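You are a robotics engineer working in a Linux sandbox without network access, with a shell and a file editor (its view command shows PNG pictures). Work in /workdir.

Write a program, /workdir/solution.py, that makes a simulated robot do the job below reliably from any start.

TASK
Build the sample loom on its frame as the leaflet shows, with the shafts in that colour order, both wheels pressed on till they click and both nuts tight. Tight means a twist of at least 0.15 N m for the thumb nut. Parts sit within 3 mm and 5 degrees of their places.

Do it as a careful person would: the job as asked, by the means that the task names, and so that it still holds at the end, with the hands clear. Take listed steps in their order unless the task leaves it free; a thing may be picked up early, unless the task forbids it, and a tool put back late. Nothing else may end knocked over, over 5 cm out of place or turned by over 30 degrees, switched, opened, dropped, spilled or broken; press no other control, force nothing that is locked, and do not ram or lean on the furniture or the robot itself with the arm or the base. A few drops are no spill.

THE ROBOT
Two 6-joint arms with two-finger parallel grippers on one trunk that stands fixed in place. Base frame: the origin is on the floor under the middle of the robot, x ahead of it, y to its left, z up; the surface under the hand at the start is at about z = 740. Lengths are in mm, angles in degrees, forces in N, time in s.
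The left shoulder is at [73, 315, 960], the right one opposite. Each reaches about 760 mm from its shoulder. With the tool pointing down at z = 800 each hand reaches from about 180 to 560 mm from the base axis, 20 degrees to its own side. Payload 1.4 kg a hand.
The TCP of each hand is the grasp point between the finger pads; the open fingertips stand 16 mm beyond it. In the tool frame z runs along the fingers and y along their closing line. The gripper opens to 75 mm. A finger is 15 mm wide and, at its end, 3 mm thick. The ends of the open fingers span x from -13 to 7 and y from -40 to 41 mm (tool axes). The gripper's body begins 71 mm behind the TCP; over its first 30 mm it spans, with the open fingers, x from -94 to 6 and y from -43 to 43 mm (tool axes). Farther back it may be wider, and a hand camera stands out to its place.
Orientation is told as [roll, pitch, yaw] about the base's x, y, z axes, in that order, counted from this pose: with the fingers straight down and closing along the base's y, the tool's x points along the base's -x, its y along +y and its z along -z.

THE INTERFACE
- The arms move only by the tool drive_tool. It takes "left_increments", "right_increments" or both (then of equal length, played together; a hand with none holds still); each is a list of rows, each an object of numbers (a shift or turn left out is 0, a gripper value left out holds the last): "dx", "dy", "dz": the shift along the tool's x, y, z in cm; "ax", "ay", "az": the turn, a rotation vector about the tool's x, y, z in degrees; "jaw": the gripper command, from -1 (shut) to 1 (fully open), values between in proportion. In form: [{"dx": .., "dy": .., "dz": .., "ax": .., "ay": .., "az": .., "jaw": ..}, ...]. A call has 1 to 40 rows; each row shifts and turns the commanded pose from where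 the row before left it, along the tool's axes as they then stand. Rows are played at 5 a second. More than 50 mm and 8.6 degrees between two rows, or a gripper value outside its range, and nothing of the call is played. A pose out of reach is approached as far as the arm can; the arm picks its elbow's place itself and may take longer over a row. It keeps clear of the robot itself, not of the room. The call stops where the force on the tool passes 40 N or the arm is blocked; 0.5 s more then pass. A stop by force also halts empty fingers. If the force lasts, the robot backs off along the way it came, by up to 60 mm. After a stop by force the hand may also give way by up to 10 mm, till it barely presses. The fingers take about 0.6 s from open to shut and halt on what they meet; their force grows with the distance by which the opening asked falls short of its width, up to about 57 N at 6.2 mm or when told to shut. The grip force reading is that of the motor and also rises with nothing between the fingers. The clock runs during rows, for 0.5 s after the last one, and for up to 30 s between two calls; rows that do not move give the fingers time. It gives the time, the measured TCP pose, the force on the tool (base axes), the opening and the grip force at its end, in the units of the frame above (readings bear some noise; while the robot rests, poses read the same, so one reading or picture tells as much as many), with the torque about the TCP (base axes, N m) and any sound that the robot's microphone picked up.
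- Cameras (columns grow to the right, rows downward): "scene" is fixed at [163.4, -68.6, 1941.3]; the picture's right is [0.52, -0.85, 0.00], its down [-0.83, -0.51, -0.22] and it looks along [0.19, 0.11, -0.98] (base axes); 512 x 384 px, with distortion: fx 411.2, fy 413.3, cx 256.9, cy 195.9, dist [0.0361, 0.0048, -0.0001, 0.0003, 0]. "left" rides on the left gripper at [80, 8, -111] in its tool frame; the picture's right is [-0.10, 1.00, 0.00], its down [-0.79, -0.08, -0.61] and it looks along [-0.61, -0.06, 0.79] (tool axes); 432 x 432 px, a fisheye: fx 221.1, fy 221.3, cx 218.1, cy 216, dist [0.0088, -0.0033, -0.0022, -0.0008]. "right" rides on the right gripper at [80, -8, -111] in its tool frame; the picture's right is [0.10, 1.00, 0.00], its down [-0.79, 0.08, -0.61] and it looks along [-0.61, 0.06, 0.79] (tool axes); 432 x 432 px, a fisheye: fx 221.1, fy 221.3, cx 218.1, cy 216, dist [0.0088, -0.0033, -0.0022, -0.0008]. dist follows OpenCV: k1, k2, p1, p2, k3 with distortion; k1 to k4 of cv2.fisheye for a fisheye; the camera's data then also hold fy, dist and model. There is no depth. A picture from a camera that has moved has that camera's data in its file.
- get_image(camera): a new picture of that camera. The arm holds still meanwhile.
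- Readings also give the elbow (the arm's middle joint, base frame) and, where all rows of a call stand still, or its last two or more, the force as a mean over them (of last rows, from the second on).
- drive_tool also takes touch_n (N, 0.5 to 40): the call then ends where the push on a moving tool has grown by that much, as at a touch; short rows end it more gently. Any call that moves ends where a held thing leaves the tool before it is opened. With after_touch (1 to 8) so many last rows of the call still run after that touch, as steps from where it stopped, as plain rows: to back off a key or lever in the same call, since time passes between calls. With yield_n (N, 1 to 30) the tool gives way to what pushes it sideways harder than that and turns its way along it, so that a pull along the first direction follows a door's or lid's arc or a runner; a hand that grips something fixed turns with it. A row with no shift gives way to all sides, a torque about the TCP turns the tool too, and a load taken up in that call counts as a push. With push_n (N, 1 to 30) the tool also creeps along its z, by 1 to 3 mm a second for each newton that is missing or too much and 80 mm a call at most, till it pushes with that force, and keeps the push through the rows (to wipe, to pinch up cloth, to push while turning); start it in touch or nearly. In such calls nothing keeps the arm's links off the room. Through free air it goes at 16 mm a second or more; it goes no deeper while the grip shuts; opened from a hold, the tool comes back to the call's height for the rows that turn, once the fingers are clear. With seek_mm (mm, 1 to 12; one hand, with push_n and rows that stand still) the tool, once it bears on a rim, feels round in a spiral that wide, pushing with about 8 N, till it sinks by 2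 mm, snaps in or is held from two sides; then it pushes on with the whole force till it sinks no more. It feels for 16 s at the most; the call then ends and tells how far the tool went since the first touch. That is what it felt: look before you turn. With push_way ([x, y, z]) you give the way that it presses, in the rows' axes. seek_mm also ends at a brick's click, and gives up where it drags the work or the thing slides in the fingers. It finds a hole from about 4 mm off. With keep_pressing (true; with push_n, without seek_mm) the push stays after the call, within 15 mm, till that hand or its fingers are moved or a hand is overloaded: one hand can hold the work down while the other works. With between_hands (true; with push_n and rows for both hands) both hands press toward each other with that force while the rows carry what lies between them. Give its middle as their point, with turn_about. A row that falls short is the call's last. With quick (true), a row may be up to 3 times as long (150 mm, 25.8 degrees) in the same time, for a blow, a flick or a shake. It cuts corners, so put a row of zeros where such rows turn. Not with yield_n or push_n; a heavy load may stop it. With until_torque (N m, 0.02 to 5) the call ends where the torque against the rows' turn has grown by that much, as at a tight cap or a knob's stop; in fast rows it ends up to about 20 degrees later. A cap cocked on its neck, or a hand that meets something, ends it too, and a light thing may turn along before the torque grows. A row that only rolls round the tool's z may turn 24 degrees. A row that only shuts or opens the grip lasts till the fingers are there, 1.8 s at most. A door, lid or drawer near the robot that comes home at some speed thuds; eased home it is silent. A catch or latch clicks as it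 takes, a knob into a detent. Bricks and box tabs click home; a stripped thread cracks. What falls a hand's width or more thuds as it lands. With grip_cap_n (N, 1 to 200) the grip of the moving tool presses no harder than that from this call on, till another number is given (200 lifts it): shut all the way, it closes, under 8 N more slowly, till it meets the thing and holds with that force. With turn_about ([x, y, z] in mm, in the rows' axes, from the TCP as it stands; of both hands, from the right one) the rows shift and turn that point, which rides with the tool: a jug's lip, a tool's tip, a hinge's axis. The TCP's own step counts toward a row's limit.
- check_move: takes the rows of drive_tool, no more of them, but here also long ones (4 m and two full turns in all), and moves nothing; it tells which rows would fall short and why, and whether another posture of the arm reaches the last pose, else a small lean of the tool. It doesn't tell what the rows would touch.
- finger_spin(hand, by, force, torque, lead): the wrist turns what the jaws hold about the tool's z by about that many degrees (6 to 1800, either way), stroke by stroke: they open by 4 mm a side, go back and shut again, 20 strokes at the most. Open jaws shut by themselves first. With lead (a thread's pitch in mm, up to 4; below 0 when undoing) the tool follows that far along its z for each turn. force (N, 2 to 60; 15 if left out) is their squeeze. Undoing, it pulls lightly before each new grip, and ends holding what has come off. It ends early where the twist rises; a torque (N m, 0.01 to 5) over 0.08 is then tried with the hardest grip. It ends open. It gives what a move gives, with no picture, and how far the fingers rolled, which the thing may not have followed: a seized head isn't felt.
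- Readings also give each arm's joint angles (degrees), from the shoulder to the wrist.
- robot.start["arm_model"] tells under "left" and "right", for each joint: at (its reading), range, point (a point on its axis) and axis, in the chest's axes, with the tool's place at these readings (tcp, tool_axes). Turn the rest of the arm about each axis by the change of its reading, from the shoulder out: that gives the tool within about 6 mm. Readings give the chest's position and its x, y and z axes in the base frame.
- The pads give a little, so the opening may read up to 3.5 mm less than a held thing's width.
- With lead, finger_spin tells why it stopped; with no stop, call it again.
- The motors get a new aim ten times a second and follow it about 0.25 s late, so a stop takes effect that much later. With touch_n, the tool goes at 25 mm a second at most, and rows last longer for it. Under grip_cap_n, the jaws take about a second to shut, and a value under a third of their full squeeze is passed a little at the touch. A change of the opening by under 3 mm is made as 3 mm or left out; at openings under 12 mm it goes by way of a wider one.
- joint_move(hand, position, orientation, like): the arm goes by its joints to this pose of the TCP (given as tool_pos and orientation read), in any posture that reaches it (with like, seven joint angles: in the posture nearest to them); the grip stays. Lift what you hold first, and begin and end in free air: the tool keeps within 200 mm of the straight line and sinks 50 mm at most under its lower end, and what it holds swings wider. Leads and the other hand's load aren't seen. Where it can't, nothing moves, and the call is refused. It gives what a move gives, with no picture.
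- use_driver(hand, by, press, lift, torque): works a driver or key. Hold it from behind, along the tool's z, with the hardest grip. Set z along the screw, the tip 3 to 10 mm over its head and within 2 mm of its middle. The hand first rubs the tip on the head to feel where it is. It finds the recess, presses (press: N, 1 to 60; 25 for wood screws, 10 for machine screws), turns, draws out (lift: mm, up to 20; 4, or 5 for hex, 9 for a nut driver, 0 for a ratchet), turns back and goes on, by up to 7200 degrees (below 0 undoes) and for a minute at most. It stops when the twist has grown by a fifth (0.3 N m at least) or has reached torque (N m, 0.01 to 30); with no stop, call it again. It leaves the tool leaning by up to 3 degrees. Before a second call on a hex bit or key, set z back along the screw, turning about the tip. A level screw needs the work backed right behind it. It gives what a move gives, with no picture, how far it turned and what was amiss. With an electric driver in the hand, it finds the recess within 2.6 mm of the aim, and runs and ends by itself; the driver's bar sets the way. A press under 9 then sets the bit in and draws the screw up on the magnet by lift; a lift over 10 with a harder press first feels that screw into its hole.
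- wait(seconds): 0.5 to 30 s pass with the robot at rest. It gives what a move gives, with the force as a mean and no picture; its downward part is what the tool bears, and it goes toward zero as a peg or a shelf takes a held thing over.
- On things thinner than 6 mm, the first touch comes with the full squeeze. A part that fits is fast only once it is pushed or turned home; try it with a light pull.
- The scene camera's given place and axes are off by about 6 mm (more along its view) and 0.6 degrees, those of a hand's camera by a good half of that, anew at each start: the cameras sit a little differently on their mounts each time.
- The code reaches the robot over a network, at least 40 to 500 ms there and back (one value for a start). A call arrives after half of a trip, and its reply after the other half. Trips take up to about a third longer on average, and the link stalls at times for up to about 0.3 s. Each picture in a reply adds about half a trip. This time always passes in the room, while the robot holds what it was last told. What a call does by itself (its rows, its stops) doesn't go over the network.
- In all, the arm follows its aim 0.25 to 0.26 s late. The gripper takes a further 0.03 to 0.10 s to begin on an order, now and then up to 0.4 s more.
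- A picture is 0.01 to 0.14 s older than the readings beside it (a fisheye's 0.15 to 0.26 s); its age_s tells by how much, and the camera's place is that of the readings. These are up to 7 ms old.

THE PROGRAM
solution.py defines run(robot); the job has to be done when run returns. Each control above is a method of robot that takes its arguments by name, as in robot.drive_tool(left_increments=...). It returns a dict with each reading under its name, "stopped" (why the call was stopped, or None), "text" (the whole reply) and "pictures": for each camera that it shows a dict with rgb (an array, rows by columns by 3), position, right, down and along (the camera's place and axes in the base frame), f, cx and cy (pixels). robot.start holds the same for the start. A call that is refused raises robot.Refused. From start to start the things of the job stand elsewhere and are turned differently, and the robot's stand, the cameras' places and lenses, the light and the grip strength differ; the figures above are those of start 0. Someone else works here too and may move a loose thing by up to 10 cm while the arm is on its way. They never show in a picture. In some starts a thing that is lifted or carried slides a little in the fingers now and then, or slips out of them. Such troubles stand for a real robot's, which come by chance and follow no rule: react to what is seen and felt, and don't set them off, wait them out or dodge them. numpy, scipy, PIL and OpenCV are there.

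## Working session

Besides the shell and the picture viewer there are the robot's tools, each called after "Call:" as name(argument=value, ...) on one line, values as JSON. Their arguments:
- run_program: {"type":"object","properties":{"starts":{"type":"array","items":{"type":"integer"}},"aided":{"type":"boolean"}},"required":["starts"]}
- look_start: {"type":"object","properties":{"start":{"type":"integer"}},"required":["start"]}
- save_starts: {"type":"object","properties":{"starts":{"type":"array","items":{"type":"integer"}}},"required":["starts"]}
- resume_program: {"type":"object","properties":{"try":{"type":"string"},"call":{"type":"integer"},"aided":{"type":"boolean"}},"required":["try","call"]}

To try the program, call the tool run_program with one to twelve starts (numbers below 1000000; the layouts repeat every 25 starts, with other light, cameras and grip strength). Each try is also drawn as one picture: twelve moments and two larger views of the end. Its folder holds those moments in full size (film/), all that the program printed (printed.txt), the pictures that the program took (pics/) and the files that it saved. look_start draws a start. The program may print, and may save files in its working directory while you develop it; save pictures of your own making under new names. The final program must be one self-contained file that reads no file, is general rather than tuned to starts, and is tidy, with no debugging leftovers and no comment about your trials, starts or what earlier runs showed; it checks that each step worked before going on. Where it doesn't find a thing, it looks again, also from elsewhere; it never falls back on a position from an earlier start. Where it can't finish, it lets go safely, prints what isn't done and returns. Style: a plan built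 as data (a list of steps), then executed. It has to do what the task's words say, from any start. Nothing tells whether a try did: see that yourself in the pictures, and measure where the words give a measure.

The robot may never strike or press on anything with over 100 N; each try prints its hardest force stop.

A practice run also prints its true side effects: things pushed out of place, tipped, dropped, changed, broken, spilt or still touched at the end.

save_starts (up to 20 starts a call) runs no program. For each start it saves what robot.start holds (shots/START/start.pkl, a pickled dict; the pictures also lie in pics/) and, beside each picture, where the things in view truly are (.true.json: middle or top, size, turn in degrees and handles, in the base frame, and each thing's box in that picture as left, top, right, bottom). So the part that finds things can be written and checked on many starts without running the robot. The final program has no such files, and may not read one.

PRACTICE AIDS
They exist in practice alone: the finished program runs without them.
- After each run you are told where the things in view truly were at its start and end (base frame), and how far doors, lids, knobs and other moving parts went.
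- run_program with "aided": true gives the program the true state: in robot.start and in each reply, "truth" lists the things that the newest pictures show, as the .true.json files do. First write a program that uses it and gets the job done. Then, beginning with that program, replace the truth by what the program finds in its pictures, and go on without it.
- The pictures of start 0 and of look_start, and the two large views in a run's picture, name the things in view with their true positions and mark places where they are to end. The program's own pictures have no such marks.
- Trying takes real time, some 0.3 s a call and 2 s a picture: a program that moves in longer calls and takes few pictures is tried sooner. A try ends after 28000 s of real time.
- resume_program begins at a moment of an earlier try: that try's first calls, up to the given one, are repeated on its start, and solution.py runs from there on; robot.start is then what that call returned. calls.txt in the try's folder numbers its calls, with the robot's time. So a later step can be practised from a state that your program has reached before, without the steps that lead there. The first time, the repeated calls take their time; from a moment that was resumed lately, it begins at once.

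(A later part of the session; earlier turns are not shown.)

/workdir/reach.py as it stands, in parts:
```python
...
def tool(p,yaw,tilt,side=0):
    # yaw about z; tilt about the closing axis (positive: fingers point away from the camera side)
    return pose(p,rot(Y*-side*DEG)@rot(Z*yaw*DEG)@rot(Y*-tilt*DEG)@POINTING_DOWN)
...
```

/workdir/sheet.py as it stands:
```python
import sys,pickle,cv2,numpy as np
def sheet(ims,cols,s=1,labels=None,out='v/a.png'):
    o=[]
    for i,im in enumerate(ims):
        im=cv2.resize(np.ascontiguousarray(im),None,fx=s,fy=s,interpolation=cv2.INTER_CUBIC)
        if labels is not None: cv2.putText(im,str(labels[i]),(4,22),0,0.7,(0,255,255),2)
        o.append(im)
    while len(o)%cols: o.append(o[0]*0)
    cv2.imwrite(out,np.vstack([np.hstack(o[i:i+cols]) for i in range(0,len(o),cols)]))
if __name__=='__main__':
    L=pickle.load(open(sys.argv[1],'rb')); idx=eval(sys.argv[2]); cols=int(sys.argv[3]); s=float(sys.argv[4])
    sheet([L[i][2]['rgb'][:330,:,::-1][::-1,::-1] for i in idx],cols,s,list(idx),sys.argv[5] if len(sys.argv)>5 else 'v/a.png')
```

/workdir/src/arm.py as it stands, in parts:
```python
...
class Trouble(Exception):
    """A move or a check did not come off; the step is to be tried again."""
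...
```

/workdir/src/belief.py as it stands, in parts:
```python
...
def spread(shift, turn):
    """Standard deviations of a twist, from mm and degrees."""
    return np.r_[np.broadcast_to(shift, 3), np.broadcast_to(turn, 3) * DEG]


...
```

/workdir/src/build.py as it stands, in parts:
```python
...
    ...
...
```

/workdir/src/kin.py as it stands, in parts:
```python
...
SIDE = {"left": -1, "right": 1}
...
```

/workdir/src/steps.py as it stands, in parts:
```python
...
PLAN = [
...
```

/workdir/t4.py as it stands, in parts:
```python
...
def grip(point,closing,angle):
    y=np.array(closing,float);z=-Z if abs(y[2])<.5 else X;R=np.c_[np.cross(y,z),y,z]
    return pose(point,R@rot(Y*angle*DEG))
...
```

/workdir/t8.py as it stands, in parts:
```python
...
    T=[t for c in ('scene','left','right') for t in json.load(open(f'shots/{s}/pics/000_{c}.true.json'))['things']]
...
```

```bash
            if fixture is not None and fixture not in self.scene:
                group = [fixture] + [t for t in self.parts.values() if t.parent is fixture and t.kind not in ("top", "nut")]
                if search(self.belief, picture, arm.camera, self.scene + group, fixture, group, stances, FIXTURE_AREAS[kind],
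                          spread((20, 20, 0.3), (0.03, 0.03, 6)), 0.45):
                    self.scene += group
                self.note("found", fixture, [picture])
            elif self.scene:
                self.note("survey", self.orient(arm, picture), [picture])
        missing = [kind for kind, fixture in self.fixtures.items() if fixture not in self.scene]
        if missing:
            raise Trouble("did not find the " + " or the ".join(missing))
EOF
python3 - <<'EOF'
s=open('/workdir/src/belief.py').read()
old=s[s.index("        kept = np.exp("):s.index("        self.play = np.clip")]
s=s.replace(old,"        self.slacken(np.exp(-np.linalg.norm(q - self.q) / (25 * DEG)))\n")
s=s.replace('''    def error_terms''','''    def slacken(self, kept):
        self.value = self.value * np.repeat([1, 1, 1, kept], 6)
        self.belief.fade(slice(self.slot.stop - 6, self.slot.stop), kept, self.DOUBT[3] * np.sqrt(1 - kept ** 2))

    def error_terms''')
open('/workdir/src/belief.py','w').write(s)
s=open('/workdir/src/kit.py').read()
s=s[:s.index('PACKING = [')]+'''# How the kit is packed: each part's kind, its holder and its pose there.
PACKING = {
    "front roller": ("roller", "tray", yawed(-115, 0, 27)), "back roller": ("roller", "tray", yawed(-55, 0, 27)),
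    "front beam": ("beam", "tray", yawed(0, 0, 8)), "back beam": ("beam", "tray", yawed(52, 0, 8)),
    "beater cap": ("cap", "tray", yawed(105, 0, 8)), "castle top": ("top", "tray", yawed(178, 0, 18)),
    "reed": ("reed", "rack", yawed(0, 0, 12)),
    **{colour + " shaft": (colour, "rack", yawed(42 * (i + 1), 0, 12)) for i, colour in enumerate(GROOVES)},
    "left post": ("post", "rack", yawed(246, 88, 36)), "right post": ("post", "rack", yawed(246, -77, 36, 180)),
    "left beater arm": ("arm", "rack", yawed(246, 33, 36)), "right beater arm": ("arm", "rack", yawed(246, -22, 36, 180)),
    "front wheel": ("wheel", "rack", yawed(21, -140, 32)), "back wheel": ("wheel", "rack", yawed(101, -140, 32)),
    "left nut": ("nut", "rack", yawed(180, -140, 10)), "right nut": ("nut", "rack", yawed(280, -140, 8))}
'''
open('/workdir/src/kit.py','w').write(s)
EOF
cat > src/steps.py <<'EOF'
from bench import *

# ---------------------------------------------------------------- the leaflet, as data
# part: what to fit; seat: its pose on the frame; way: the direction in which it goes home; depth: how far it goes in;
# mates: points on the part and what each of them enters; finish: what makes it fast.
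Step = collections.namedtuple("Step", "part seat way depth mates finish", defaults=[None])
SIDES = {"left": SIDE_Y, "right": -SIDE_Y}
CASTLE_TOP = RAIL_TOP + POST_HEIGHT


def upright(name, x, tenon):
    return [Step(f"{side} {name}", yawed(x, y, RAIL_TOP, 180 * (y < 0)), -Z, TENON, [((t, 0, -TENON), "frame") for t in both(tenon)])
            for side, y in SIDES.items()]


def across(name, x, z, depth, reach, support):
    return Step(name, yawed(x, 0, z), -Z, depth,
                [((0, np.sign(y) * reach, 0), f"{side} {support}" if support else "frame") for side, y in SIDES.items()])


ENDS = {"front": -1, "back": 1}
PLAN = [
    *[across(f"{end} roller", s * ROLLER_X, AXLE_HEIGHT, 28, 100, None) for end, s in ENDS.items()],
    *[Step(f"{end} wheel", yawed(s * ROLLER_X, -136, AXLE_HEIGHT), Y, 13, [((0, 9, 0), f"{end} roller")], "press") for end, s in ENDS.items()],
    *[across(f"{end} beam", s * BEAM_X, CORNER_TOP, 13, SIDE_Y, None) for end, s in ENDS.items()],
    *upright("post", POST_X, 25),
    *[across(f"{colour} shaft", POST_X + GROOVES[colour], RAIL_TOP, POST_HEIGHT, 106, "post") for colour in ("blue", "green", "yellow", "red")],
    across("castle top", POST_X, CASTLE_TOP, 24, SIDE_Y, "post"),
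    *[Step(f"{side} nut", yawed(POST_X, y, CASTLE_TOP + 12), -Z, 12, [((0, 0, 0), f"{side} post")], "screw") for side, y in SIDES.items()],
    *upright("beater arm", ARM_X, 7),
    across("reed", ARM_X, RAIL_TOP, ARM_HEIGHT, 106, "beater arm"),
    across("beater cap", ARM_X, RAIL_TOP + ARM_HEIGHT, 13, 117, "beater arm")]
SEATS = {step.part: step.seat for step in PLAN}
EOF
cat > src/build.py <<'EOF'
from steps import *

# ---------------------------------------------------------------- taking parts and fitting them
IN_JAWS, SLID, SLID_FAR = spread((1.2, 0.7, 1.2), (0.8, 2.0, 0.8)), spread((0.5, 0.1, 0.5), (0.15, 0.5, 0.15)), spread((6, 0.5, 6), (1, 9, 1))
STEADY = spread(0.15, 0.1)


class Builder(Bench):
    def hover(self, step):
        """From the seat back to where the part is lined up (room axes)."""
        clear = 62 if step.part == "castle top" else step.depth + 16
        return -self.frame.place[:3, :3] @ step.way * clear

    def seat(self, step, height=0.0):
        """The part's pose at a height short of its seat, led by where its mates truly are."""
        seat = self.frame.place @ shifted(step.seat, -step.way * height)
        points = apply(seat, [point for point, _ in step.mates])
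        led = np.array([point if mate == "frame" else self.lead(mate, point) for point, (_, mate) in zip(points, step.mates)])
        way = self.frame.place[:3, :3] @ step.way
        led -= np.outer((led - points) @ way, way)
        turn = rot(np.cross(unit(points[-1] - points[0]), unit(led[-1] - led[0])))
        return pose(led.mean(0) + turn @ (seat[:3, 3] - points.mean(0)), turn @ seat[:3, :3])

    def lead(self, name, point):
        """Where a point goes that belongs to a fitted part, given how that part truly sits."""
        nominal = self.frame.place @ SEATS[name]
        return apply(self.parts[name].place @ self.nearest_turn(self.parts[name], nominal) @ inv(nominal), point)

    @staticmethod
    def nearest_turn(part, place):
        """The symmetry of a part that brings it nearest to a pose."""
        turn = part.place[:3, :3].T @ place[:3, :3]
        if part.kind in ROUND_ABOUT:
            axis = ROUND_ABOUT[part.kind]
            *vector, scalar = Rotation.from_matrix(turn).as_quat()
            return pose(turn=rot(axis * 2 * np.arctan2(axis @ vector, scalar)))
        return max((s for s, _ in symmetries(part.kind)), key=lambda s: np.trace(s[:3, :3].T @ turn))

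    def off_seat(self, step):
        """The twist from the seat to the part, in the frame's axes."""
        part, seat = self.parts[step.part], self.frame.place @ step.seat
        return np.kron(np.eye(2), step.seat[:3, :3]) @ offset(seat, part.place @ self.nearest_turn(part, seat))

    def chain(self, step):
        """The holds, in order, that take a part from where it is to its seat."""
        part = self.parts[step.part]
        grasps, bodies, seat = grasps_on(part.kind, part.shape), self.bodies(part), self.seat(step)
        stops = functools.partial(placing_stops, self.hover(step))
        firsts, lasts, direct = [], [], []
        if isinstance(part.parent, Arm):
            firsts = [Hold(0.0, part.parent, part.parent.grasp._replace(tool=inv(part.value)))]
            if holds(part.parent, part.kind, seat, [firsts[0].grasp], stops, bodies):
                return firsts
        for arm in self.arms.values():
            placing = holds(arm, part.kind, seat, grasps, stops, bodies)
            lasts += [Hold(2 * grasps[n].cost + cost, arm, grasps[n]) for n, (cost, _) in placing.items()]
            if not isinstance(part.parent, Arm):
                for n, (cost, turn) in holds(arm, part.kind, part.place, grasps, picking_stops, bodies).items():
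                    firsts.append(Hold(grasps[n].cost + cost, arm, grasps[n]._replace(tool=turn @ grasps[n].tool)))
                    if n in placing:
                        direct.append(firsts[-1]._replace(cost=firsts[-1].cost + grasps[n].cost + placing[n][0]))
        if direct:
            return [min(direct, key=lambda hold: hold.cost)]
        return relay(part, *(sorted(some, key=lambda hold: hold.cost) for some in (firsts, lasts)), bodies)

    def check_grip(self, arm):
        if arm.opening < arm.grasp.width - 5 or arm.opening > arm.grasp.width + 3:
            part, arm.load = arm.load, None
            part.put(None, part.place, spread(5, 5))
            raise Trouble(f"the {arm.hand} hand does not hold it (opening {arm.opening:.0f} mm)")

    def look_held(self, arm, *helpers, doubt=SLID):
        self.check_grip(arm)
        return self.look([arm, *helpers], arm.load, [doubt, SLID_FAR], inv(arm.load.value))

    def close_on(self, part, hold):
        """From in front of a part: look, go in and shut the jaws on it."""
        arm, grasp = hold.arm, hold.grasp
        for distance, doubts in ((18, [spread(1, 1), spread(4, 3)]), (0, [STEADY, spread(3, 3)])):
            if self.look([arm], part, doubts) < 0.4:
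                raise Trouble("it is not where it was")
            arm.glide(backed(part.place @ grasp.tool, distance))
        for _ in range(3):
            if arm.miss(part.place @ grasp.tool) > 2.5:
                arm.calm(part.place @ grasp.tool)
        self.note("closing", offset(part.place @ grasp.tool, arm.place) / spread(1, 1))
        arm.set_jaws(0)
        slip = offset(grasp.tool, inv(part.place) @ arm.place) * (1, 0, 1, 0, 1, 0)
        return nudged(grasp.tool, slip)

    def attach(self, part, hold, tool):
        part.put(hold.arm, inv(tool), IN_JAWS, tool)
        hold.arm.load, hold.arm.grasp = part, hold.grasp
        self.check_grip(hold.arm)

    def pick(self, part, hold):
        arm = hold.arm
        self.park(arm.other)
        self.move(arm, backed(part.place @ hold.grasp.tool), min(hold.grasp.width + JAW_ROOM, 75))
        self.attach(part, hold, self.close_on(part, hold))
        rise = next((h for h in np.arange(LIFT, 180, 10) if clearance(as_balls(apply(part.place, part.shape.skin) + Z * h), self.bodies(), 7) > 6), LIFT)
        arm.glide(shifted(arm.place, Z * rise))
        self.look_held(arm)

    def let_go(self, arm):
        arm.set_jaws(min(arm.grasp.width + RELEASE_ROOM, 75))
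        arm.load = None

    def pass_over(self, part, giver, taker):
        place = meeting_place(giver, taker, part.shape, self.bodies())
        if place is None:
            raise Trouble("found no place to pass it from hand to hand")
        self.park(taker.arm)
        self.move(giver.arm, place @ giver.grasp.tool)
        self.look_held(giver.arm)
        self.move(taker.arm, backed(part.place @ taker.grasp.tool), min(taker.grasp.width + JAW_ROOM, 75))
        self.look_held(giver.arm, taker.arm)
        tool = self.close_on(part, taker)
        if abs(taker.arm.opening - taker.grasp.width) > 5:
            raise Trouble("the second hand missed it")
        self.let_go(giver.arm)
        self.attach(part, taker, tool)
        giver.arm.glide(backed(giver.arm.place))
        self.look_held(taker.arm, giver.arm)

    def fetch(self, step):
        """Get the part into the hand that will fit it."""
        part = self.parts[step.part]
        for _ in range(6):
            chain = self.chain(step)
            self.note("chain", chain)
            if not isinstance(part.parent, Arm):
                self.pick(part, chain[0])
            elif len(chain) == 1:
                return chain[0].arm
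            else:
                self.pass_over(part, *chain[:2])
        raise Trouble("could not get a hold on it that suits its place")

    def line_up(self, step, arm):
        """Bring the held part in front of its seat, with the other hand's camera on it; gives its tool pose by height."""
        part, helper = arm.load, arm.other
        grasp = arm.grasp._replace(tool=inv(part.value))
        stops = functools.partial(placing_stops, self.hover(step))
        turn = holds(arm, part.kind, self.seat(step), [grasp], stops, self.bodies())[0][1]

        def tool_at(height):
            return self.seat(step, height) @ turn @ inv(part.value)

        self.park(helper)
        self.move(arm, tool_at(np.linalg.norm(self.hover(step)) + 10))
        self.look_held(arm)
        arm.glide(tool_at(step.depth + 9))
        mate = self.parts.get(step.mates[0][1], self.frame)
        self.move(helper, self.viewpoint(helper, part, [point for point, _ in step.mates], self.frame), 75)
        self.look_held(arm, helper)
        return tool_at

    def misses(self, step):
        """For each mating point: how far it is beside its way in, and how far short of its seat (frame axes)."""
        part = self.parts[step.part]
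        points, seat = [point for point, _ in step.mates], self.seat(step)
        now = apply(part.place @ self.nearest_turn(part, seat), points)
        heights = (apply(seat, points) - now) @ self.frame.place[:3, :3] @ step.way
        wanted = apply(self.seat(step, np.clip(heights.mean(), 0, step.depth)), points)
        aside = (now - wanted) @ self.frame.place[:3, :3]
        return aside - np.outer(aside @ step.way, step.way), heights

    def wiggle(self, arm, tool, rows, size):
        """Go straight to a tool pose, shaking the joints a little so that the part can find its way."""
        path = arm.straight(tool, 1.0)
        path = path[np.linspace(0, len(path) - 1, rows).astype(int)]
        phase = np.arange(rows)[:, None] * np.array([2.0, 2.6, 2.6, 2.6, 2.0, 1.7]) + (0, 0, 1.5, 3, 1, 0)
        arm.play(list(path + arm.droop + size * FRICTION_LAG * np.sin(phase)) + [path[-1] + arm.droop])

    def insert(self, step, arm):
        tool_at = self.line_up(step, arm)
        for attempt in range(8):
            for _ in range(4):
                arm.calm(tool_at(step.depth + 3))
                self.look_held(arm, arm.other, doubt=STEADY)
                aside, heights = self.misses(step)
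                self.note("aligned", aside, heights)
                if np.abs(aside).max() < 0.7:
                    break
            self.wiggle(arm, tool_at(max(step.depth - 10, -4)), 24, 1.6)
            self.look_held(arm, arm.other)
            aside, heights = self.misses(step)
            self.note("tried", aside, heights)
            if heights.max() < step.depth - 3.5:
                break
            arm.glide(tool_at(step.depth + 4))
        else:
            raise Trouble("it would not go in")
        for attempt in range(6):
            self.wiggle(arm, tool_at(-4 - attempt), int(heights.max() / 4) + 10, 1.4)
            self.look_held(arm, arm.other)
            aside, heights = self.misses(step)
            self.note("down", aside, heights)
            if heights.max() < 1.2:
                break

    def release(self, step, arm):
        part = arm.load
        arm.calm(arm.place)
        part.put(self.frame, inv(self.frame.place) @ part.place, LYING_STILL)
        self.let_go(arm)
        arm.glide(backed(arm.place, 35))
        self.look([arm, arm.other], part, [STEADY, spread(3, 2)])
        self.note("released", self.off_seat(step) / spread(1, 1))

    def fit(self, step):
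        arm = self.fetch(step)
        self.insert(step, arm)
        self.release(step, arm)
EOF
cat > devrun.py <<'EOF'
import pickle,os,time,traceback
np.set_printoptions(precision=1,suppress=True,linewidth=200)
class Counted:
    def __init__(self,robot): self.robot=robot;self.n=0;self.start=robot.start;self.Refused=robot.Refused;self.t=0
    def __getattr__(self,k):
        f=getattr(self.robot,k)
        def g(**a):
            self.n+=1;r=f(**a);self.t=r.get('time_s',self.t)
            for line in r['text'].split('\n'):
                if any(w in line.lower() for w in ('sound','heard','click','thud','crack','short')): log('   >>',k,line[:200])
            if r.get('stopped'): log('   >> stopped',k,r['stopped'])
            return r
        return g
LOGF=open('log.txt','a',buffering=1) if os.path.basename(os.getcwd())!='workdir' else open('/tmp/log.txt','w')
def log(*a): print(*[np.array2string(x,separator=' ').replace('\n','') if isinstance(x,np.ndarray) else (f'{x:.2f}' if isinstance(x,float) else x) for x in a],file=LOGF)
def state_of(b):
    M=b.belief.members;ix=lambda t:None if t is None else M.index(t)
    return dict(belief=b.belief.save(),parents=[ix(getattr(m,'parent',None)) for m in M],scene=[ix(t) for t in b.scene],
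      arms={h:dict({k:getattr(a,k) for k in ('q','play_state','opening','command','droop','lens','reply')},load=ix(a.load),grasp=a.grasp and tuple(a.grasp)) for h,a in b.arms.items()})
def restore(b,s):
    M=b.belief.members;b.belief.restore(s['belief']);b.scene=[M[i] for i in s['scene']]
    for m,p in zip(M,s['parents']):
        if hasattr(m,'parent'): m.parent=None if p is None else M[p]
    for h,a in b.arms.items():
        d=dict(s['arms'][h]);d['load']=None if d['load'] is None else M[d['load']];d['grasp']=d['grasp'] and Grasp(*d['grasp']);a.__dict__.update(d)
def overlay(p,s=2):
    im=cv2.resize(np.ascontiguousarray(p.rgb[:,:,::-1]),None,fx=s,fy=s,interpolation=cv2.INTER_CUBIC)
    m=cv2.resize((p.room>0).astype(np.uint8),None,fx=s,fy=s,interpolation=cv2.INTER_NEAREST)
    cv2.drawContours(im,cv2.findContours(m,cv2.RETR_LIST,cv2.CHAIN_APPROX_NONE)[0],-1,(255,255,0),1)
    for k,(e,w,d) in enumerate(p.fits[:1]+p.fits[1:][-1:]):
        for q,ww in zip(e['pixel']+e['normal']*d[:,None],w):
            x,y=np.round((q+0.5)*s-0.5).astype(int);im[y:y+1+k,x:x+1+k]=((0,255,0) if k else (255,255,0)) if ww>0.4 else (255,0,255)
    return np.ascontiguousarray(im[:int(320*s)][::-1,::-1])
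class Dev(Builder):
    def __init__(self,robot):
        self.R=Counted(robot);super().__init__(self.R);self.t0=time.time();os.makedirs('o',exist_ok=True)
    def snap(self,*arms):
        P=super().snap(*arms)
        pickle.dump((state_of(self),[a.hand for a in arms]),open(f'o/{self.R.n:04d}.pkl','wb'))
        return P
    def note(self,tag,*w):
        head=f'{self.R.n:4d} {self.R.t:5.0f}s {tag}'
        if tag in('look','found','survey'):
            cv2.imwrite(f'o/{self.R.n:04d}.jpg',np.hstack([overlay(p) for p in w[1]]),[cv2.IMWRITE_JPEG_QUALITY,88])
            if tag=='look': log(head,w[0].kind,len(w[1]),'share',float(w[2][0]),'seen',int(w[2][2]),'WIDE'*w[2][3])
            elif tag=='found': log(head,w[0].kind,float(w[1][0].share),w[0].place[:3,3],rotvec(w[0].place[:3,:3])/DEG)
            else: log(head,int(w[0].seen),float(w[0].share))
        elif tag=='chain': log(head,*[f'{h.arm.hand} c={h.cost:.1f} p={h.grasp.tool[:3,3].round()} z={h.grasp.tool[:3,2].round(1)} y={h.grasp.tool[:3,1].round(1)} |' for h in w[0]])
        else: log(head,*w)
    def checkpoint(self,name):
        pickle.dump(state_of(self),open(f'cp_{self.R.n}.pkl','wb'));log(f'=== {name} call {self.R.n} t {self.R.t:.0f} real {time.time()-self.t0:.0f}')
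    def resume(self,run,call):
        restore(self,pickle.load(open(f'/workdir/runs/{run}/cp_{call}.pkl','rb')));self.R.n=call
STEP={s.part:s for s in PLAN}
EOF
sed -i 's/self\.play, self\.opening/self.play_state, self.opening/; s/self\.play = np.clip(self\.play /self.play_state = np.clip(self.play_state /; s/np.diag(self\.play)/np.diag(self.play_state)/' src/belief.py
cat > mk.sh <<'EOF'
python3 build.py geo kin shapes vis kit belief track hand search arm grasps plan bench steps build "$@"
EOF
cat > t8.py <<'EOF'
import sys; sys.path.insert(0,'src')
from build import *
import json,time
np.set_printoptions(precision=1,suppress=True)
import pickle
class R: start=pickle.load(open('shots/3/start.pkl','rb'))
def layout(s,yaw=0):
    b=Builder(R)
    T=[t for c in ('scene','left','right') for t in json.load(open(f'shots/{s}/pics/000_{c}.true.json'))['things']]
    c=min([t['centre'] for t in T if t['name']=='cross beam']);r=[t for t in T if t['name']=='reed'][0];tp=[t for t in T if t['name']=='castle top'][0]
    for k,v in dict(tray=yawed(c[0],c[1],740),frame=yawed(c[0]+26,c[1]+330,740,yaw),rack=yawed(*r['centre'][:2],740,r['yaw']+90)).items(): b.fixtures[k].value=v
    if tp['tilt']: b.parts['castle top'].put(None,yawed(*tp['centre'][:2],751,tp['yaw']%180-90)@pose(turn=rot(X*4*DEG))if 0 else pose((*tp['centre'][:2],751),rot(Y*4*DEG))@yawed(0,0,0,tp['yaw']%180-90),spread(1,1))
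    b.parts['right nut'].value=yawed(350,0,0)
    b.scene=list(b.fixtures.values())+list(b.parts.values());return b
if __name__=='__main__':
  for s,yaw in eval(sys.argv[1]):
    b=layout(s,yaw);print('start',s,b.frame.place[:2,3])
    for st in PLAN:
        t=time.time()
        if len(sys.argv)<3 or any(w in st.part for w in sys.argv[2:]):
          try: print('  ',st.part,*[f'{h.arm.hand[0]} c={h.cost:.1f} p={h.grasp.tool[:3,3].round()} z={h.grasp.tool[:3,2].round(1)} |' for h in b.chain(st)],round(time.time()-t))
          except Trouble as e: print('  ',st.part,e,round(time.time()-t))
        b.parts[st.part].put(b.frame,st.seat,spread(1,1))
EOF
mv build.py mkbuild.py; sed -i 's/build.py geo/mkbuild.py geo/' mk.sh; python3 t8.py "[(3,0),(11,4),(9,-4)]"
```

```text
start 3 [ 430. -115.]
   front roller r c=3.3 p=[0. 3. 5.] z=[ 0.  0. -1.] | 7
   back roller r c=2.5 p=[0. 2. 5.] z=[ 0.   0.2 -1. ] | 7
   front wheel found no way to hold it that reaches its place 33
   back wheel r c=6.0 p=[ -0. -12.   6.] z=[ 0.   0.6 -0.8] | 7
   front beam r c=4.8 p=[ 0.  3. 19.] z=[ 0.  0. -1.] | 4
   back beam r c=3.7 p=[  0. -42.  19.] z=[ 0.  0. -1.] | l c=4.3 p=[ 0. 51.  8.] z=[ 0.  -0.9 -0.3] | 3
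   left post l c=1.0 p=[ -2.   0. 127.] z=[ 0.6  0.  -0.8] | 1
   right post l c=0.5 p=[  2.   0. 127.] z=[-0.6  0.  -0.8] | r c=0.6 p=[ 2.  0. 78.] z=[0.9 0.  0.5] | l c=2.1 p=[ -0.   0. 127.] z=[-1.   0.  -0.2] | 5
   blue shaft l c=1.3 p=[ 0. 47. 91.] z=[ 0.  -0.5 -0.9] | r c=1.3 p=[ -1. -66. 173.] z=[ 0.9  0.  -0.5] | 2
   green shaft l c=1.6 p=[ 0. 72. 94.] z=[ 0.  -0.5 -0.9] | r c=1.4 p=[ -0. -22. 173.] z=[ 0.9  0.  -0.3] | 2
   yellow shaft r c=1.3 p=[  0. -46.  90.] z=[ 0.   0.8 -0.6] | l c=1.5 p=[  0.  22. 173.] z=[ 1.   0.  -0.2] | 2
   red shaft r c=0.6 p=[ 0. -1. 90.] z=[ 0.   0.8 -0.6] | l c=1.5 p=[  0.  66. 173.] z=[ 0.  -0.9 -0.3] | 2
   castle top r c=5.1 p=[ -10. -108.   10.] z=[ 0.8  0.  -0.6] | 4
   left nut found no way to hold it that reaches its place 3
   right nut found no way to hold it that reaches its place 2
   left beater arm l c=1.1 p=[-2.  0. 79.] z=[ 0.6  0.  -0.8] | 2
   right beater arm l c=2.1 p=[ 0.  0. 79.] z=[-0.9  0.  -0.3] | 1
   reed r c=7.3 p=[  0. -81.  94.] z=[ 0.   0.3 -0.9] | 5
   beater cap r c=4.8 p=[ 0. -3. 37.] z=[ 0.  0. -1.] | 3
start 11 [ 482. -150.]
   front roller r c=2.8 p=[0. 3. 5.] z=[ 0.  0. -1.] | 7
   back roller r c=2.3 p=[0. 3. 5.] z=[ 0.  0. -1.] | 6
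   front wheel found no way to hold it that reaches its place 49
   back wheel found no way to hold it that reaches its place 29
   front beam r c=4.9 p=[ 0.  3. 19.] z=[ 0.  0. -1.] | 4
   back beam found no way to hold it that reaches its place 3
   left post l c=1.9 p=[ -2.   0. 127.] z=[ 0.6  0.  -0.8] | 1
   right post found no way to hold it that reaches its place 3
   blue shaft l c=1.2 p=[ 0.  1. 90.] z=[ 0.  -0.8 -0.6] | r c=1.3 p=[ -0. -66. 173.] z=[ 0.9  0.  -0.3] | 2
   green shaft l c=1.7 p=[ 0. 77. 90.] z=[ 0.  -0.6 -0.8] | r c=1.4 p=[ -0. -22. 173.] z=[ 0.9  0.  -0.3] | 2
   yellow shaft l c=1.8 p=[ 0. 72. 95.] z=[ 0.  -0.8 -0.6] | r c=1.4 p=[ -0.  22. 173.] z=[ 0.9  0.  -0.3] | 2
   red shaft r c=3.0 p=[  0.  66. 173.] z=[ 1.   0.  -0.2] | 2
   castle top r c=5.4 p=[ -10. -108.   10.] z=[ 0.8  0.  -0.6] | 4
   left nut found no way to hold it that reaches its place 2
   right nut found no way to hold it that reaches its place 1
   left beater arm l c=1.1 p=[-1.  0. 79.] z=[ 0.8  0.  -0.6] | 1
   right beater arm r c=1.1 p=[-0.  0. 79.] z=[-1.   0.  -0.2] | l c=1.3 p=[ 0.  2. 17.] z=[ 0.   0.9 -0.3] | r c=0.5 p=[ 2.  0. 79.] z=[-0.6  0.  -0.8] | 4
   reed found no way to hold it that reaches its place 4
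   beater cap r c=7.2 p=[ 0. 22. 37.] z=[ 0.  0. -1.] | 2
start 9 [ 432. -150.]
   front roller r c=3.2 p=[0. 3. 5.] z=[ 0.  0. -1.] | 6
   back roller r c=2.5 p=[0. 3. 5.] z=[ 0.  0. -1.] | 6
   front wheel found no way to hold it that reaches its place 49
   back wheel r c=7.3 p=[ -0. -12.   6.] z=[ 0.   0.6 -0.8] | 6
   front beam r c=4.8 p=[ 0.  3. 19.] z=[ 0.  0. -1.] | 3
   back beam r c=2.8 p=[ 0.  3. 19.] z=[ 0.  0. -1.] | l c=0.9 p=[ 0. 43. 11.] z=[0.  0.3 0.9] | r c=1.4 p=[ 0.  3. 10.] z=[ 0.   0.5 -0.9] | 3
   left post l c=1.2 p=[ -2.   0. 127.] z=[ 0.6  0.  -0.8] | 1
   right post r c=7.8 p=[-20.   0. 132.] z=[-0.9  0.  -0.5] | 1
   blue shaft r c=3.1 p=[ -1. -66. 173.] z=[ 0.8  0.  -0.6] | 2
   green shaft l c=1.7 p=[ 0. 77. 90.] z=[ 0.  -0.6 -0.8] | r c=1.4 p=[ -0. -22. 173.] z=[ 0.9  0.  -0.3] | 2
   yellow shaft l c=1.7 p=[ 0. 72. 95.] z=[ 0.  -0.8 -0.6] | r c=1.4 p=[ -0.  22. 173.] z=[ 0.9  0.  -0.3] | 2
   red shaft r c=0.5 p=[ 0. -1. 90.] z=[ 0.   0.8 -0.6] | l c=1.5 p=[  0.  66. 173.] z=[ 1.   0.  -0.2] | 2
   castle top r c=4.9 p=[-44.  73.  13.] z=[ 0.  -0.5 -0.9] | l c=2.4 p=[43. -3.  6.] z=[-1.   0.2  0. ] | 4
   left nut found no way to hold it that reaches its place 2
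   right nut found no way to hold it that reaches its place 2
   left beater arm l c=1.1 p=[-2.  0. 79.] z=[ 0.6  0.  -0.8] | 2
   right beater arm l c=4.3 p=[ 0.  0. 47.] z=[-0.9  0.  -0.3] | 1
   reed r c=5.7 p=[  0. -49.  90.] z=[ 0.   0.2 -1. ] | 5
   beater cap r c=4.8 p=[ 0. -3. 37.] z=[ 0.  0. -1.] | 2
```

```bash
cd /workdir && cat > t9.py <<'EOF'
from t8 import *
import build
def dbg(part,firsts,lasts,bodies):
    for nm,L in (('first',firsts),('last',lasts)):
        for h in SIDE:
            l=[x for x in L if x.arm.hand==h];print('    ',nm,h,len(l),*[f'c={x.cost:.1f} p={x.grasp.tool[:3,3].round()} z={x.grasp.tool[:3,2].round(1)} y={x.grasp.tool[:3,1].round(1)}|' for x in l[:2]])
    raise Trouble('')
build.relay=dbg
for s,yaw,name in eval(sys.argv[1]):
    b=layout(s,yaw);print(s,name)
    for st in PLAN:
        if st.part==name:
            try: print(b.chain(st)[0].cost)
            except Trouble: pass
        b.parts[st.part].put(b.frame,st.seat,spread(1,1))
EOF
python3 t9.py "[(3,0,'front wheel'),(11,4,'back wheel'),(11,4,'back beam'),(11,4,'right post'),(11,4,'reed')]"
python3 - <<'EOF'
import pickle,cv2,numpy as np
from sheet import sheet
G=pickle.load(open('runs/010_start3/grip.pkl','rb'))
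sheet([g[2]['rgb'][:300,60:380,::-1][::-1,::-1] for g in G[:3]],3,2)
EOF
```

```text
3 front wheel
     first left 15 c=1.1 p=[0. 3. 5.] z=[ 0.  0. -1.] y=[1. 0. 0.]| c=1.1 p=[ 0.  3. -1.] z=[ 0.  0. -1.] y=[1. 0. 0.]|
     first right 2 c=2.9 p=[ -0. -11.   7.] z=[ 0.   0.5 -0.9] y=[-1.  0. -0.]| c=3.6 p=[ 2. -9.  8.] z=[-0.2  0.3 -0.9] y=[-1.   0.   0.3]|
     last left 0
     last right 12 c=2.6 p=[ 0.  0. -1.] z=[ 0.  0. -1.] y=[1. 0. 0.]| c=3.4 p=[0. 0. 5.] z=[ 0.  0. -1.] y=[1. 0. 0.]|
11 back wheel
     first left 8 c=1.5 p=[-1.  3.  5.] z=[ 0.3  0.  -1. ] y=[1.  0.  0.3]| c=2.0 p=[-3.  3. 10.] z=[ 0.3  0.  -1. ] y=[1.  0.  0.3]|
     first right 17 c=1.0 p=[ 0. -2. -3.] z=[ 0.   0.6 -0.8] y=[-1.  0. -0.]| c=1.3 p=[-0. -5.  3.] z=[ 0.   0.5 -0.9] y=[-1.  0. -0.]|
     last left 0
     last right 9 c=2.6 p=[ 0.  0. -1.] z=[ 0.  0. -1.] y=[1. 0. 0.]| c=3.4 p=[0. 0. 5.] z=[ 0.  0. -1.] y=[1. 0. 0.]|
11 back beam
     first left 0
     first right 10 c=3.1 p=[ 0.  3. 19.] z=[ 0.  0. -1.] y=[1. 0. 0.]| c=3.3 p=[ 0. -3. 19.] z=[ 0.  0. -1.] y=[-1.  0.  0.]|
     last left 0
     last right 0
11 right post
     first left 15 c=0.6 p=[  1.   0. 127.] z=[-0.8  0.  -0.6] y=[ 0. -1.  0.]| c=0.7 p=[  2.   0. 127.] z=[-0.6  0.  -0.8] y=[ 0. -1.  0.]|
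     first right 0
     last left 0
     last right 68 c=0.5 p=[  2.   0. 127.] z=[-0.6  0.  -0.8] y=[ 0. -1.  0.]| c=0.5 p=[  1.   0. 127.] z=[-0.8  0.  -0.6] y=[ 0. -1.  0.]|
11 reed
     first left 506 c=0.5 p=[ 0.  2. 84.] z=[ 0.  -0.3 -0.9] y=[1. 0. 0.]| c=0.5 p=[ 0.  2. 84.] z=[ 0.  -0.5 -0.9] y=[1. 0. 0.]|
     first right 96 c=0.5 p=[ 0. -1. 83.] z=[ 0.   0.8 -0.6] y=[-1.  0.  0.]| c=0.6 p=[ 0. -2. 83.] z=[ 0.   0.6 -0.8] y=[-1.  0.  0.]|
     last left 0
     last right 0
```

View /workdir/v/a.png

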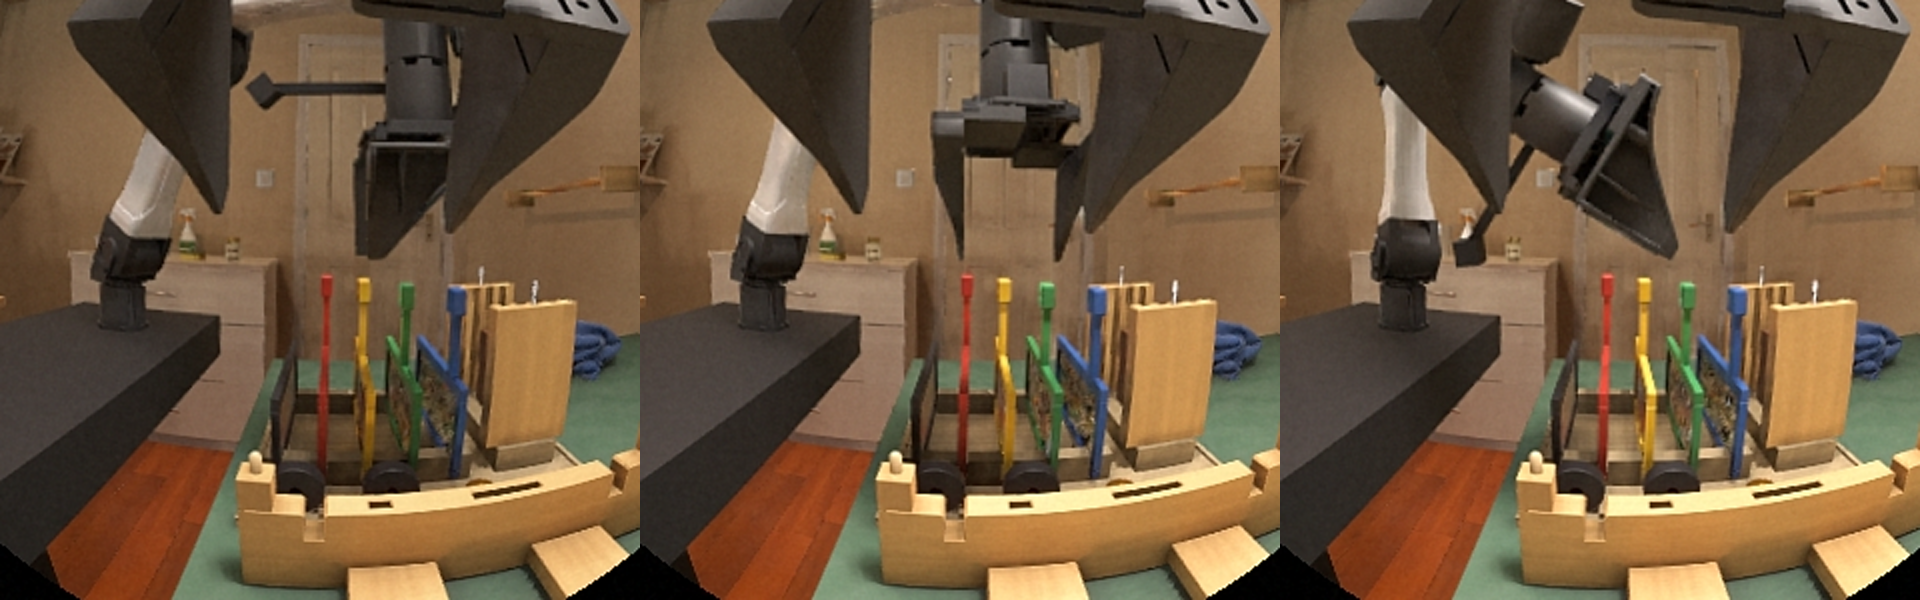

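```bash
cd /workdir && ls && wc -l src/*.py && cat mk.sh mkbuild.py && cat src/geo.py src/kin.py
```

```text
a1.py
a2.py
a3.py
a4.py
cam.py
dev.py
devrun.py
dims.json
e1.py
e2.py
fit.pkl
fitdims.py
mk.sh
mkbuild.py
ortho.py
ov.py
pics
plot.py
pm.py
reach.py
runs
sfm.py
sheet.py
shots
solution.py
src
start0
t1.py
t2.py
t3.py
t4.py
t5.py
t6.py
t7.py
t8.py
t9.py
v
   89 src/arm.py
  148 src/belief.py
  149 src/bench.py
  215 src/build.py
   55 src/geo.py
   53 src/grasps.py
   81 src/hand.py
   53 src/kin.py
   94 src/kit.py
  155 src/plan.py
   56 src/search.py
  124 src/shapes.py
   33 src/steps.py
  107 src/track.py
  125 src/vis.py
 1537 total
python3 mkbuild.py geo kin shapes vis kit belief track hand search arm grasps plan bench steps build "$@"
import sys,re
out=[]
for i,f in enumerate(sys.argv[1:]):
    s=open(f if '/' in f or f.endswith('.py') else f'src/{f}.py').read()
    s=re.sub(r'^from \w+ import \*\n','',s,flags=re.M)
    out.append(s.strip('\n'))
open('solution.py','w').write('\n\n\n'.join(out)+'\n')
import cv2
import numpy as np
from scipy.spatial.transform import Rotation

# ---------------------------------------------------------------- rigid poses (mm, radians inside)
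DEG = np.pi / 180
X, Y, Z = np.eye(3)
POINTING_DOWN = np.diag([-1.0, 1.0, -1.0])


def rot(vector):
    return cv2.Rodrigues(np.asarray(vector, float))[0]


def rotvec(matrix):
    return Rotation.from_matrix(matrix).as_rotvec()


def pose(position=(0, 0, 0), turn=None):
    out = np.eye(4)
    out[:3, 3] = position
    if turn is not None:
        out[:3, :3] = turn
    return out


def yawed(x, y, z, degrees=0.0):
    return pose((x, y, z), rot(Z * degrees * DEG))


def inv(t):
    return pose(-t[:3, :3].T @ t[:3, 3], t[:3, :3].T)


def apply(t, points):
    return np.asarray(points, float) @ t[:3, :3].T + t[:3, 3]


def nudged(t, twist):
    """The pose t, shifted and turned along its own axes."""
    return t @ pose(twist[:3], rot(twist[3:]))


def offset(a, b):
    """The twist that nudges pose a onto pose b."""
    d = inv(a) @ b
    return np.r_[d[:3, 3], rotvec(d[:3, :3])]


def shifted(t, shift):
    return pose(t[:3, 3] + shift, t[:3, :3])


def unit(v):
    return v / (np.linalg.norm(v, axis=-1, keepdims=True) + 1e-12)
from geo import *

# ---------------------------------------------------------------- the arms' kinematics
SIDE = {"left": -1, "right": 1}
JOINT_MIN = np.array([-148, -88, 2, -88, 2, -118]) * DEG
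JOINT_MAX = np.array([173, 118, 175, 88, 178, 118]) * DEG
SHOULDER_OUT, UPPER_ARM, FOREARM, WRIST = 20.0, 264.0, (245.0, 60.0), 74.0
FLANGE_TO_TOOL = pose((166.3, 0, -44), [[0, 0, 1], [0, 1, 0], [-1, 0, 0]])


def arm_base(hand):
    return np.array([60.0, -300.0 * SIDE[hand], 960.0])


def link_poses(hand, q):
    """The pose of each link, at its joint, and last that of the tool."""
    s = SIDE[hand]
    steps = [(arm_base(hand), Z * s * q[0]), (X * SHOULDER_OUT, Y * q[1]), (Z * UPPER_ARM, Y * (q[2] - np.pi / 2)),
             (X * FOREARM[0] + Z * FOREARM[1], Y * q[3]), (X * WRIST, Z * s * (np.pi / 2 - q[4])), (X * 0, X * s * q[5])]
    links = [np.eye(4)]
    for position, turn in steps:
        links.append(links[-1] @ pose(position, rot(turn)))
    return links[1:] + [links[-1] @ FLANGE_TO_TOOL]


def forward(hand, q):
    return link_poses(hand, q)[-1]


def jacobian(hand, q):
    """The tool's shift and turn, in base axes, for each joint."""
    *links, tool = link_poses(hand, q)
    s = SIDE[hand]
    axes = np.array([link[:3, :3] @ a for link, a in zip(links, (Z * s, Y, Y, Y, -Z * s, X * s))])
    return np.c_[np.cross(axes, tool[:3, 3] - np.array([link[:3, 3] for link in links])), axes].T


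def inverse(hand, tool):
    """Joint angles for a tool pose, and the margin left to the arm's limits (degrees; below 0 is out of reach)."""
    s = SIDE[hand]
    flange = tool @ inv(FLANGE_TO_TOOL)
    wrist = flange[:3, 3] - arm_base(hand)
    heading = np.arctan2(wrist[1], wrist[0])
    turn = rot(-Z * heading) @ flange[:3, :3]
    pitch, swing = np.arctan2(-turn[2, 0], turn[0, 0]), np.arcsin(np.clip(turn[1, 0], -1, 1))
    roll = np.arctan2(-turn[1, 2], turn[1, 1])
    out, up = np.hypot(*wrist[:2]) - SHOULDER_OUT - WRIST * np.cos(pitch), wrist[2] + WRIST * np.sin(pitch)
    span, fore = np.hypot(out, up), np.hypot(*FOREARM)
    bend = np.arccos(np.clip((span ** 2 - UPPER_ARM ** 2 - fore ** 2) / (2 * UPPER_ARM * fore), -1, 1))
    shoulder = np.arctan2(out, up) - np.arctan2(fore * np.sin(bend), UPPER_ARM + fore * np.cos(bend))
    elbow = bend + np.arctan2(FOREARM[1], FOREARM[0])
    q = np.array([s * heading, shoulder, elbow, pitch + np.pi / 2 - shoulder - elbow, np.pi / 2 - s * swing, s * roll])
    return q, min((q - JOINT_MIN).min() / DEG, (JOINT_MAX - q).min() / DEG, (UPPER_ARM + fore - span) / 2)
```

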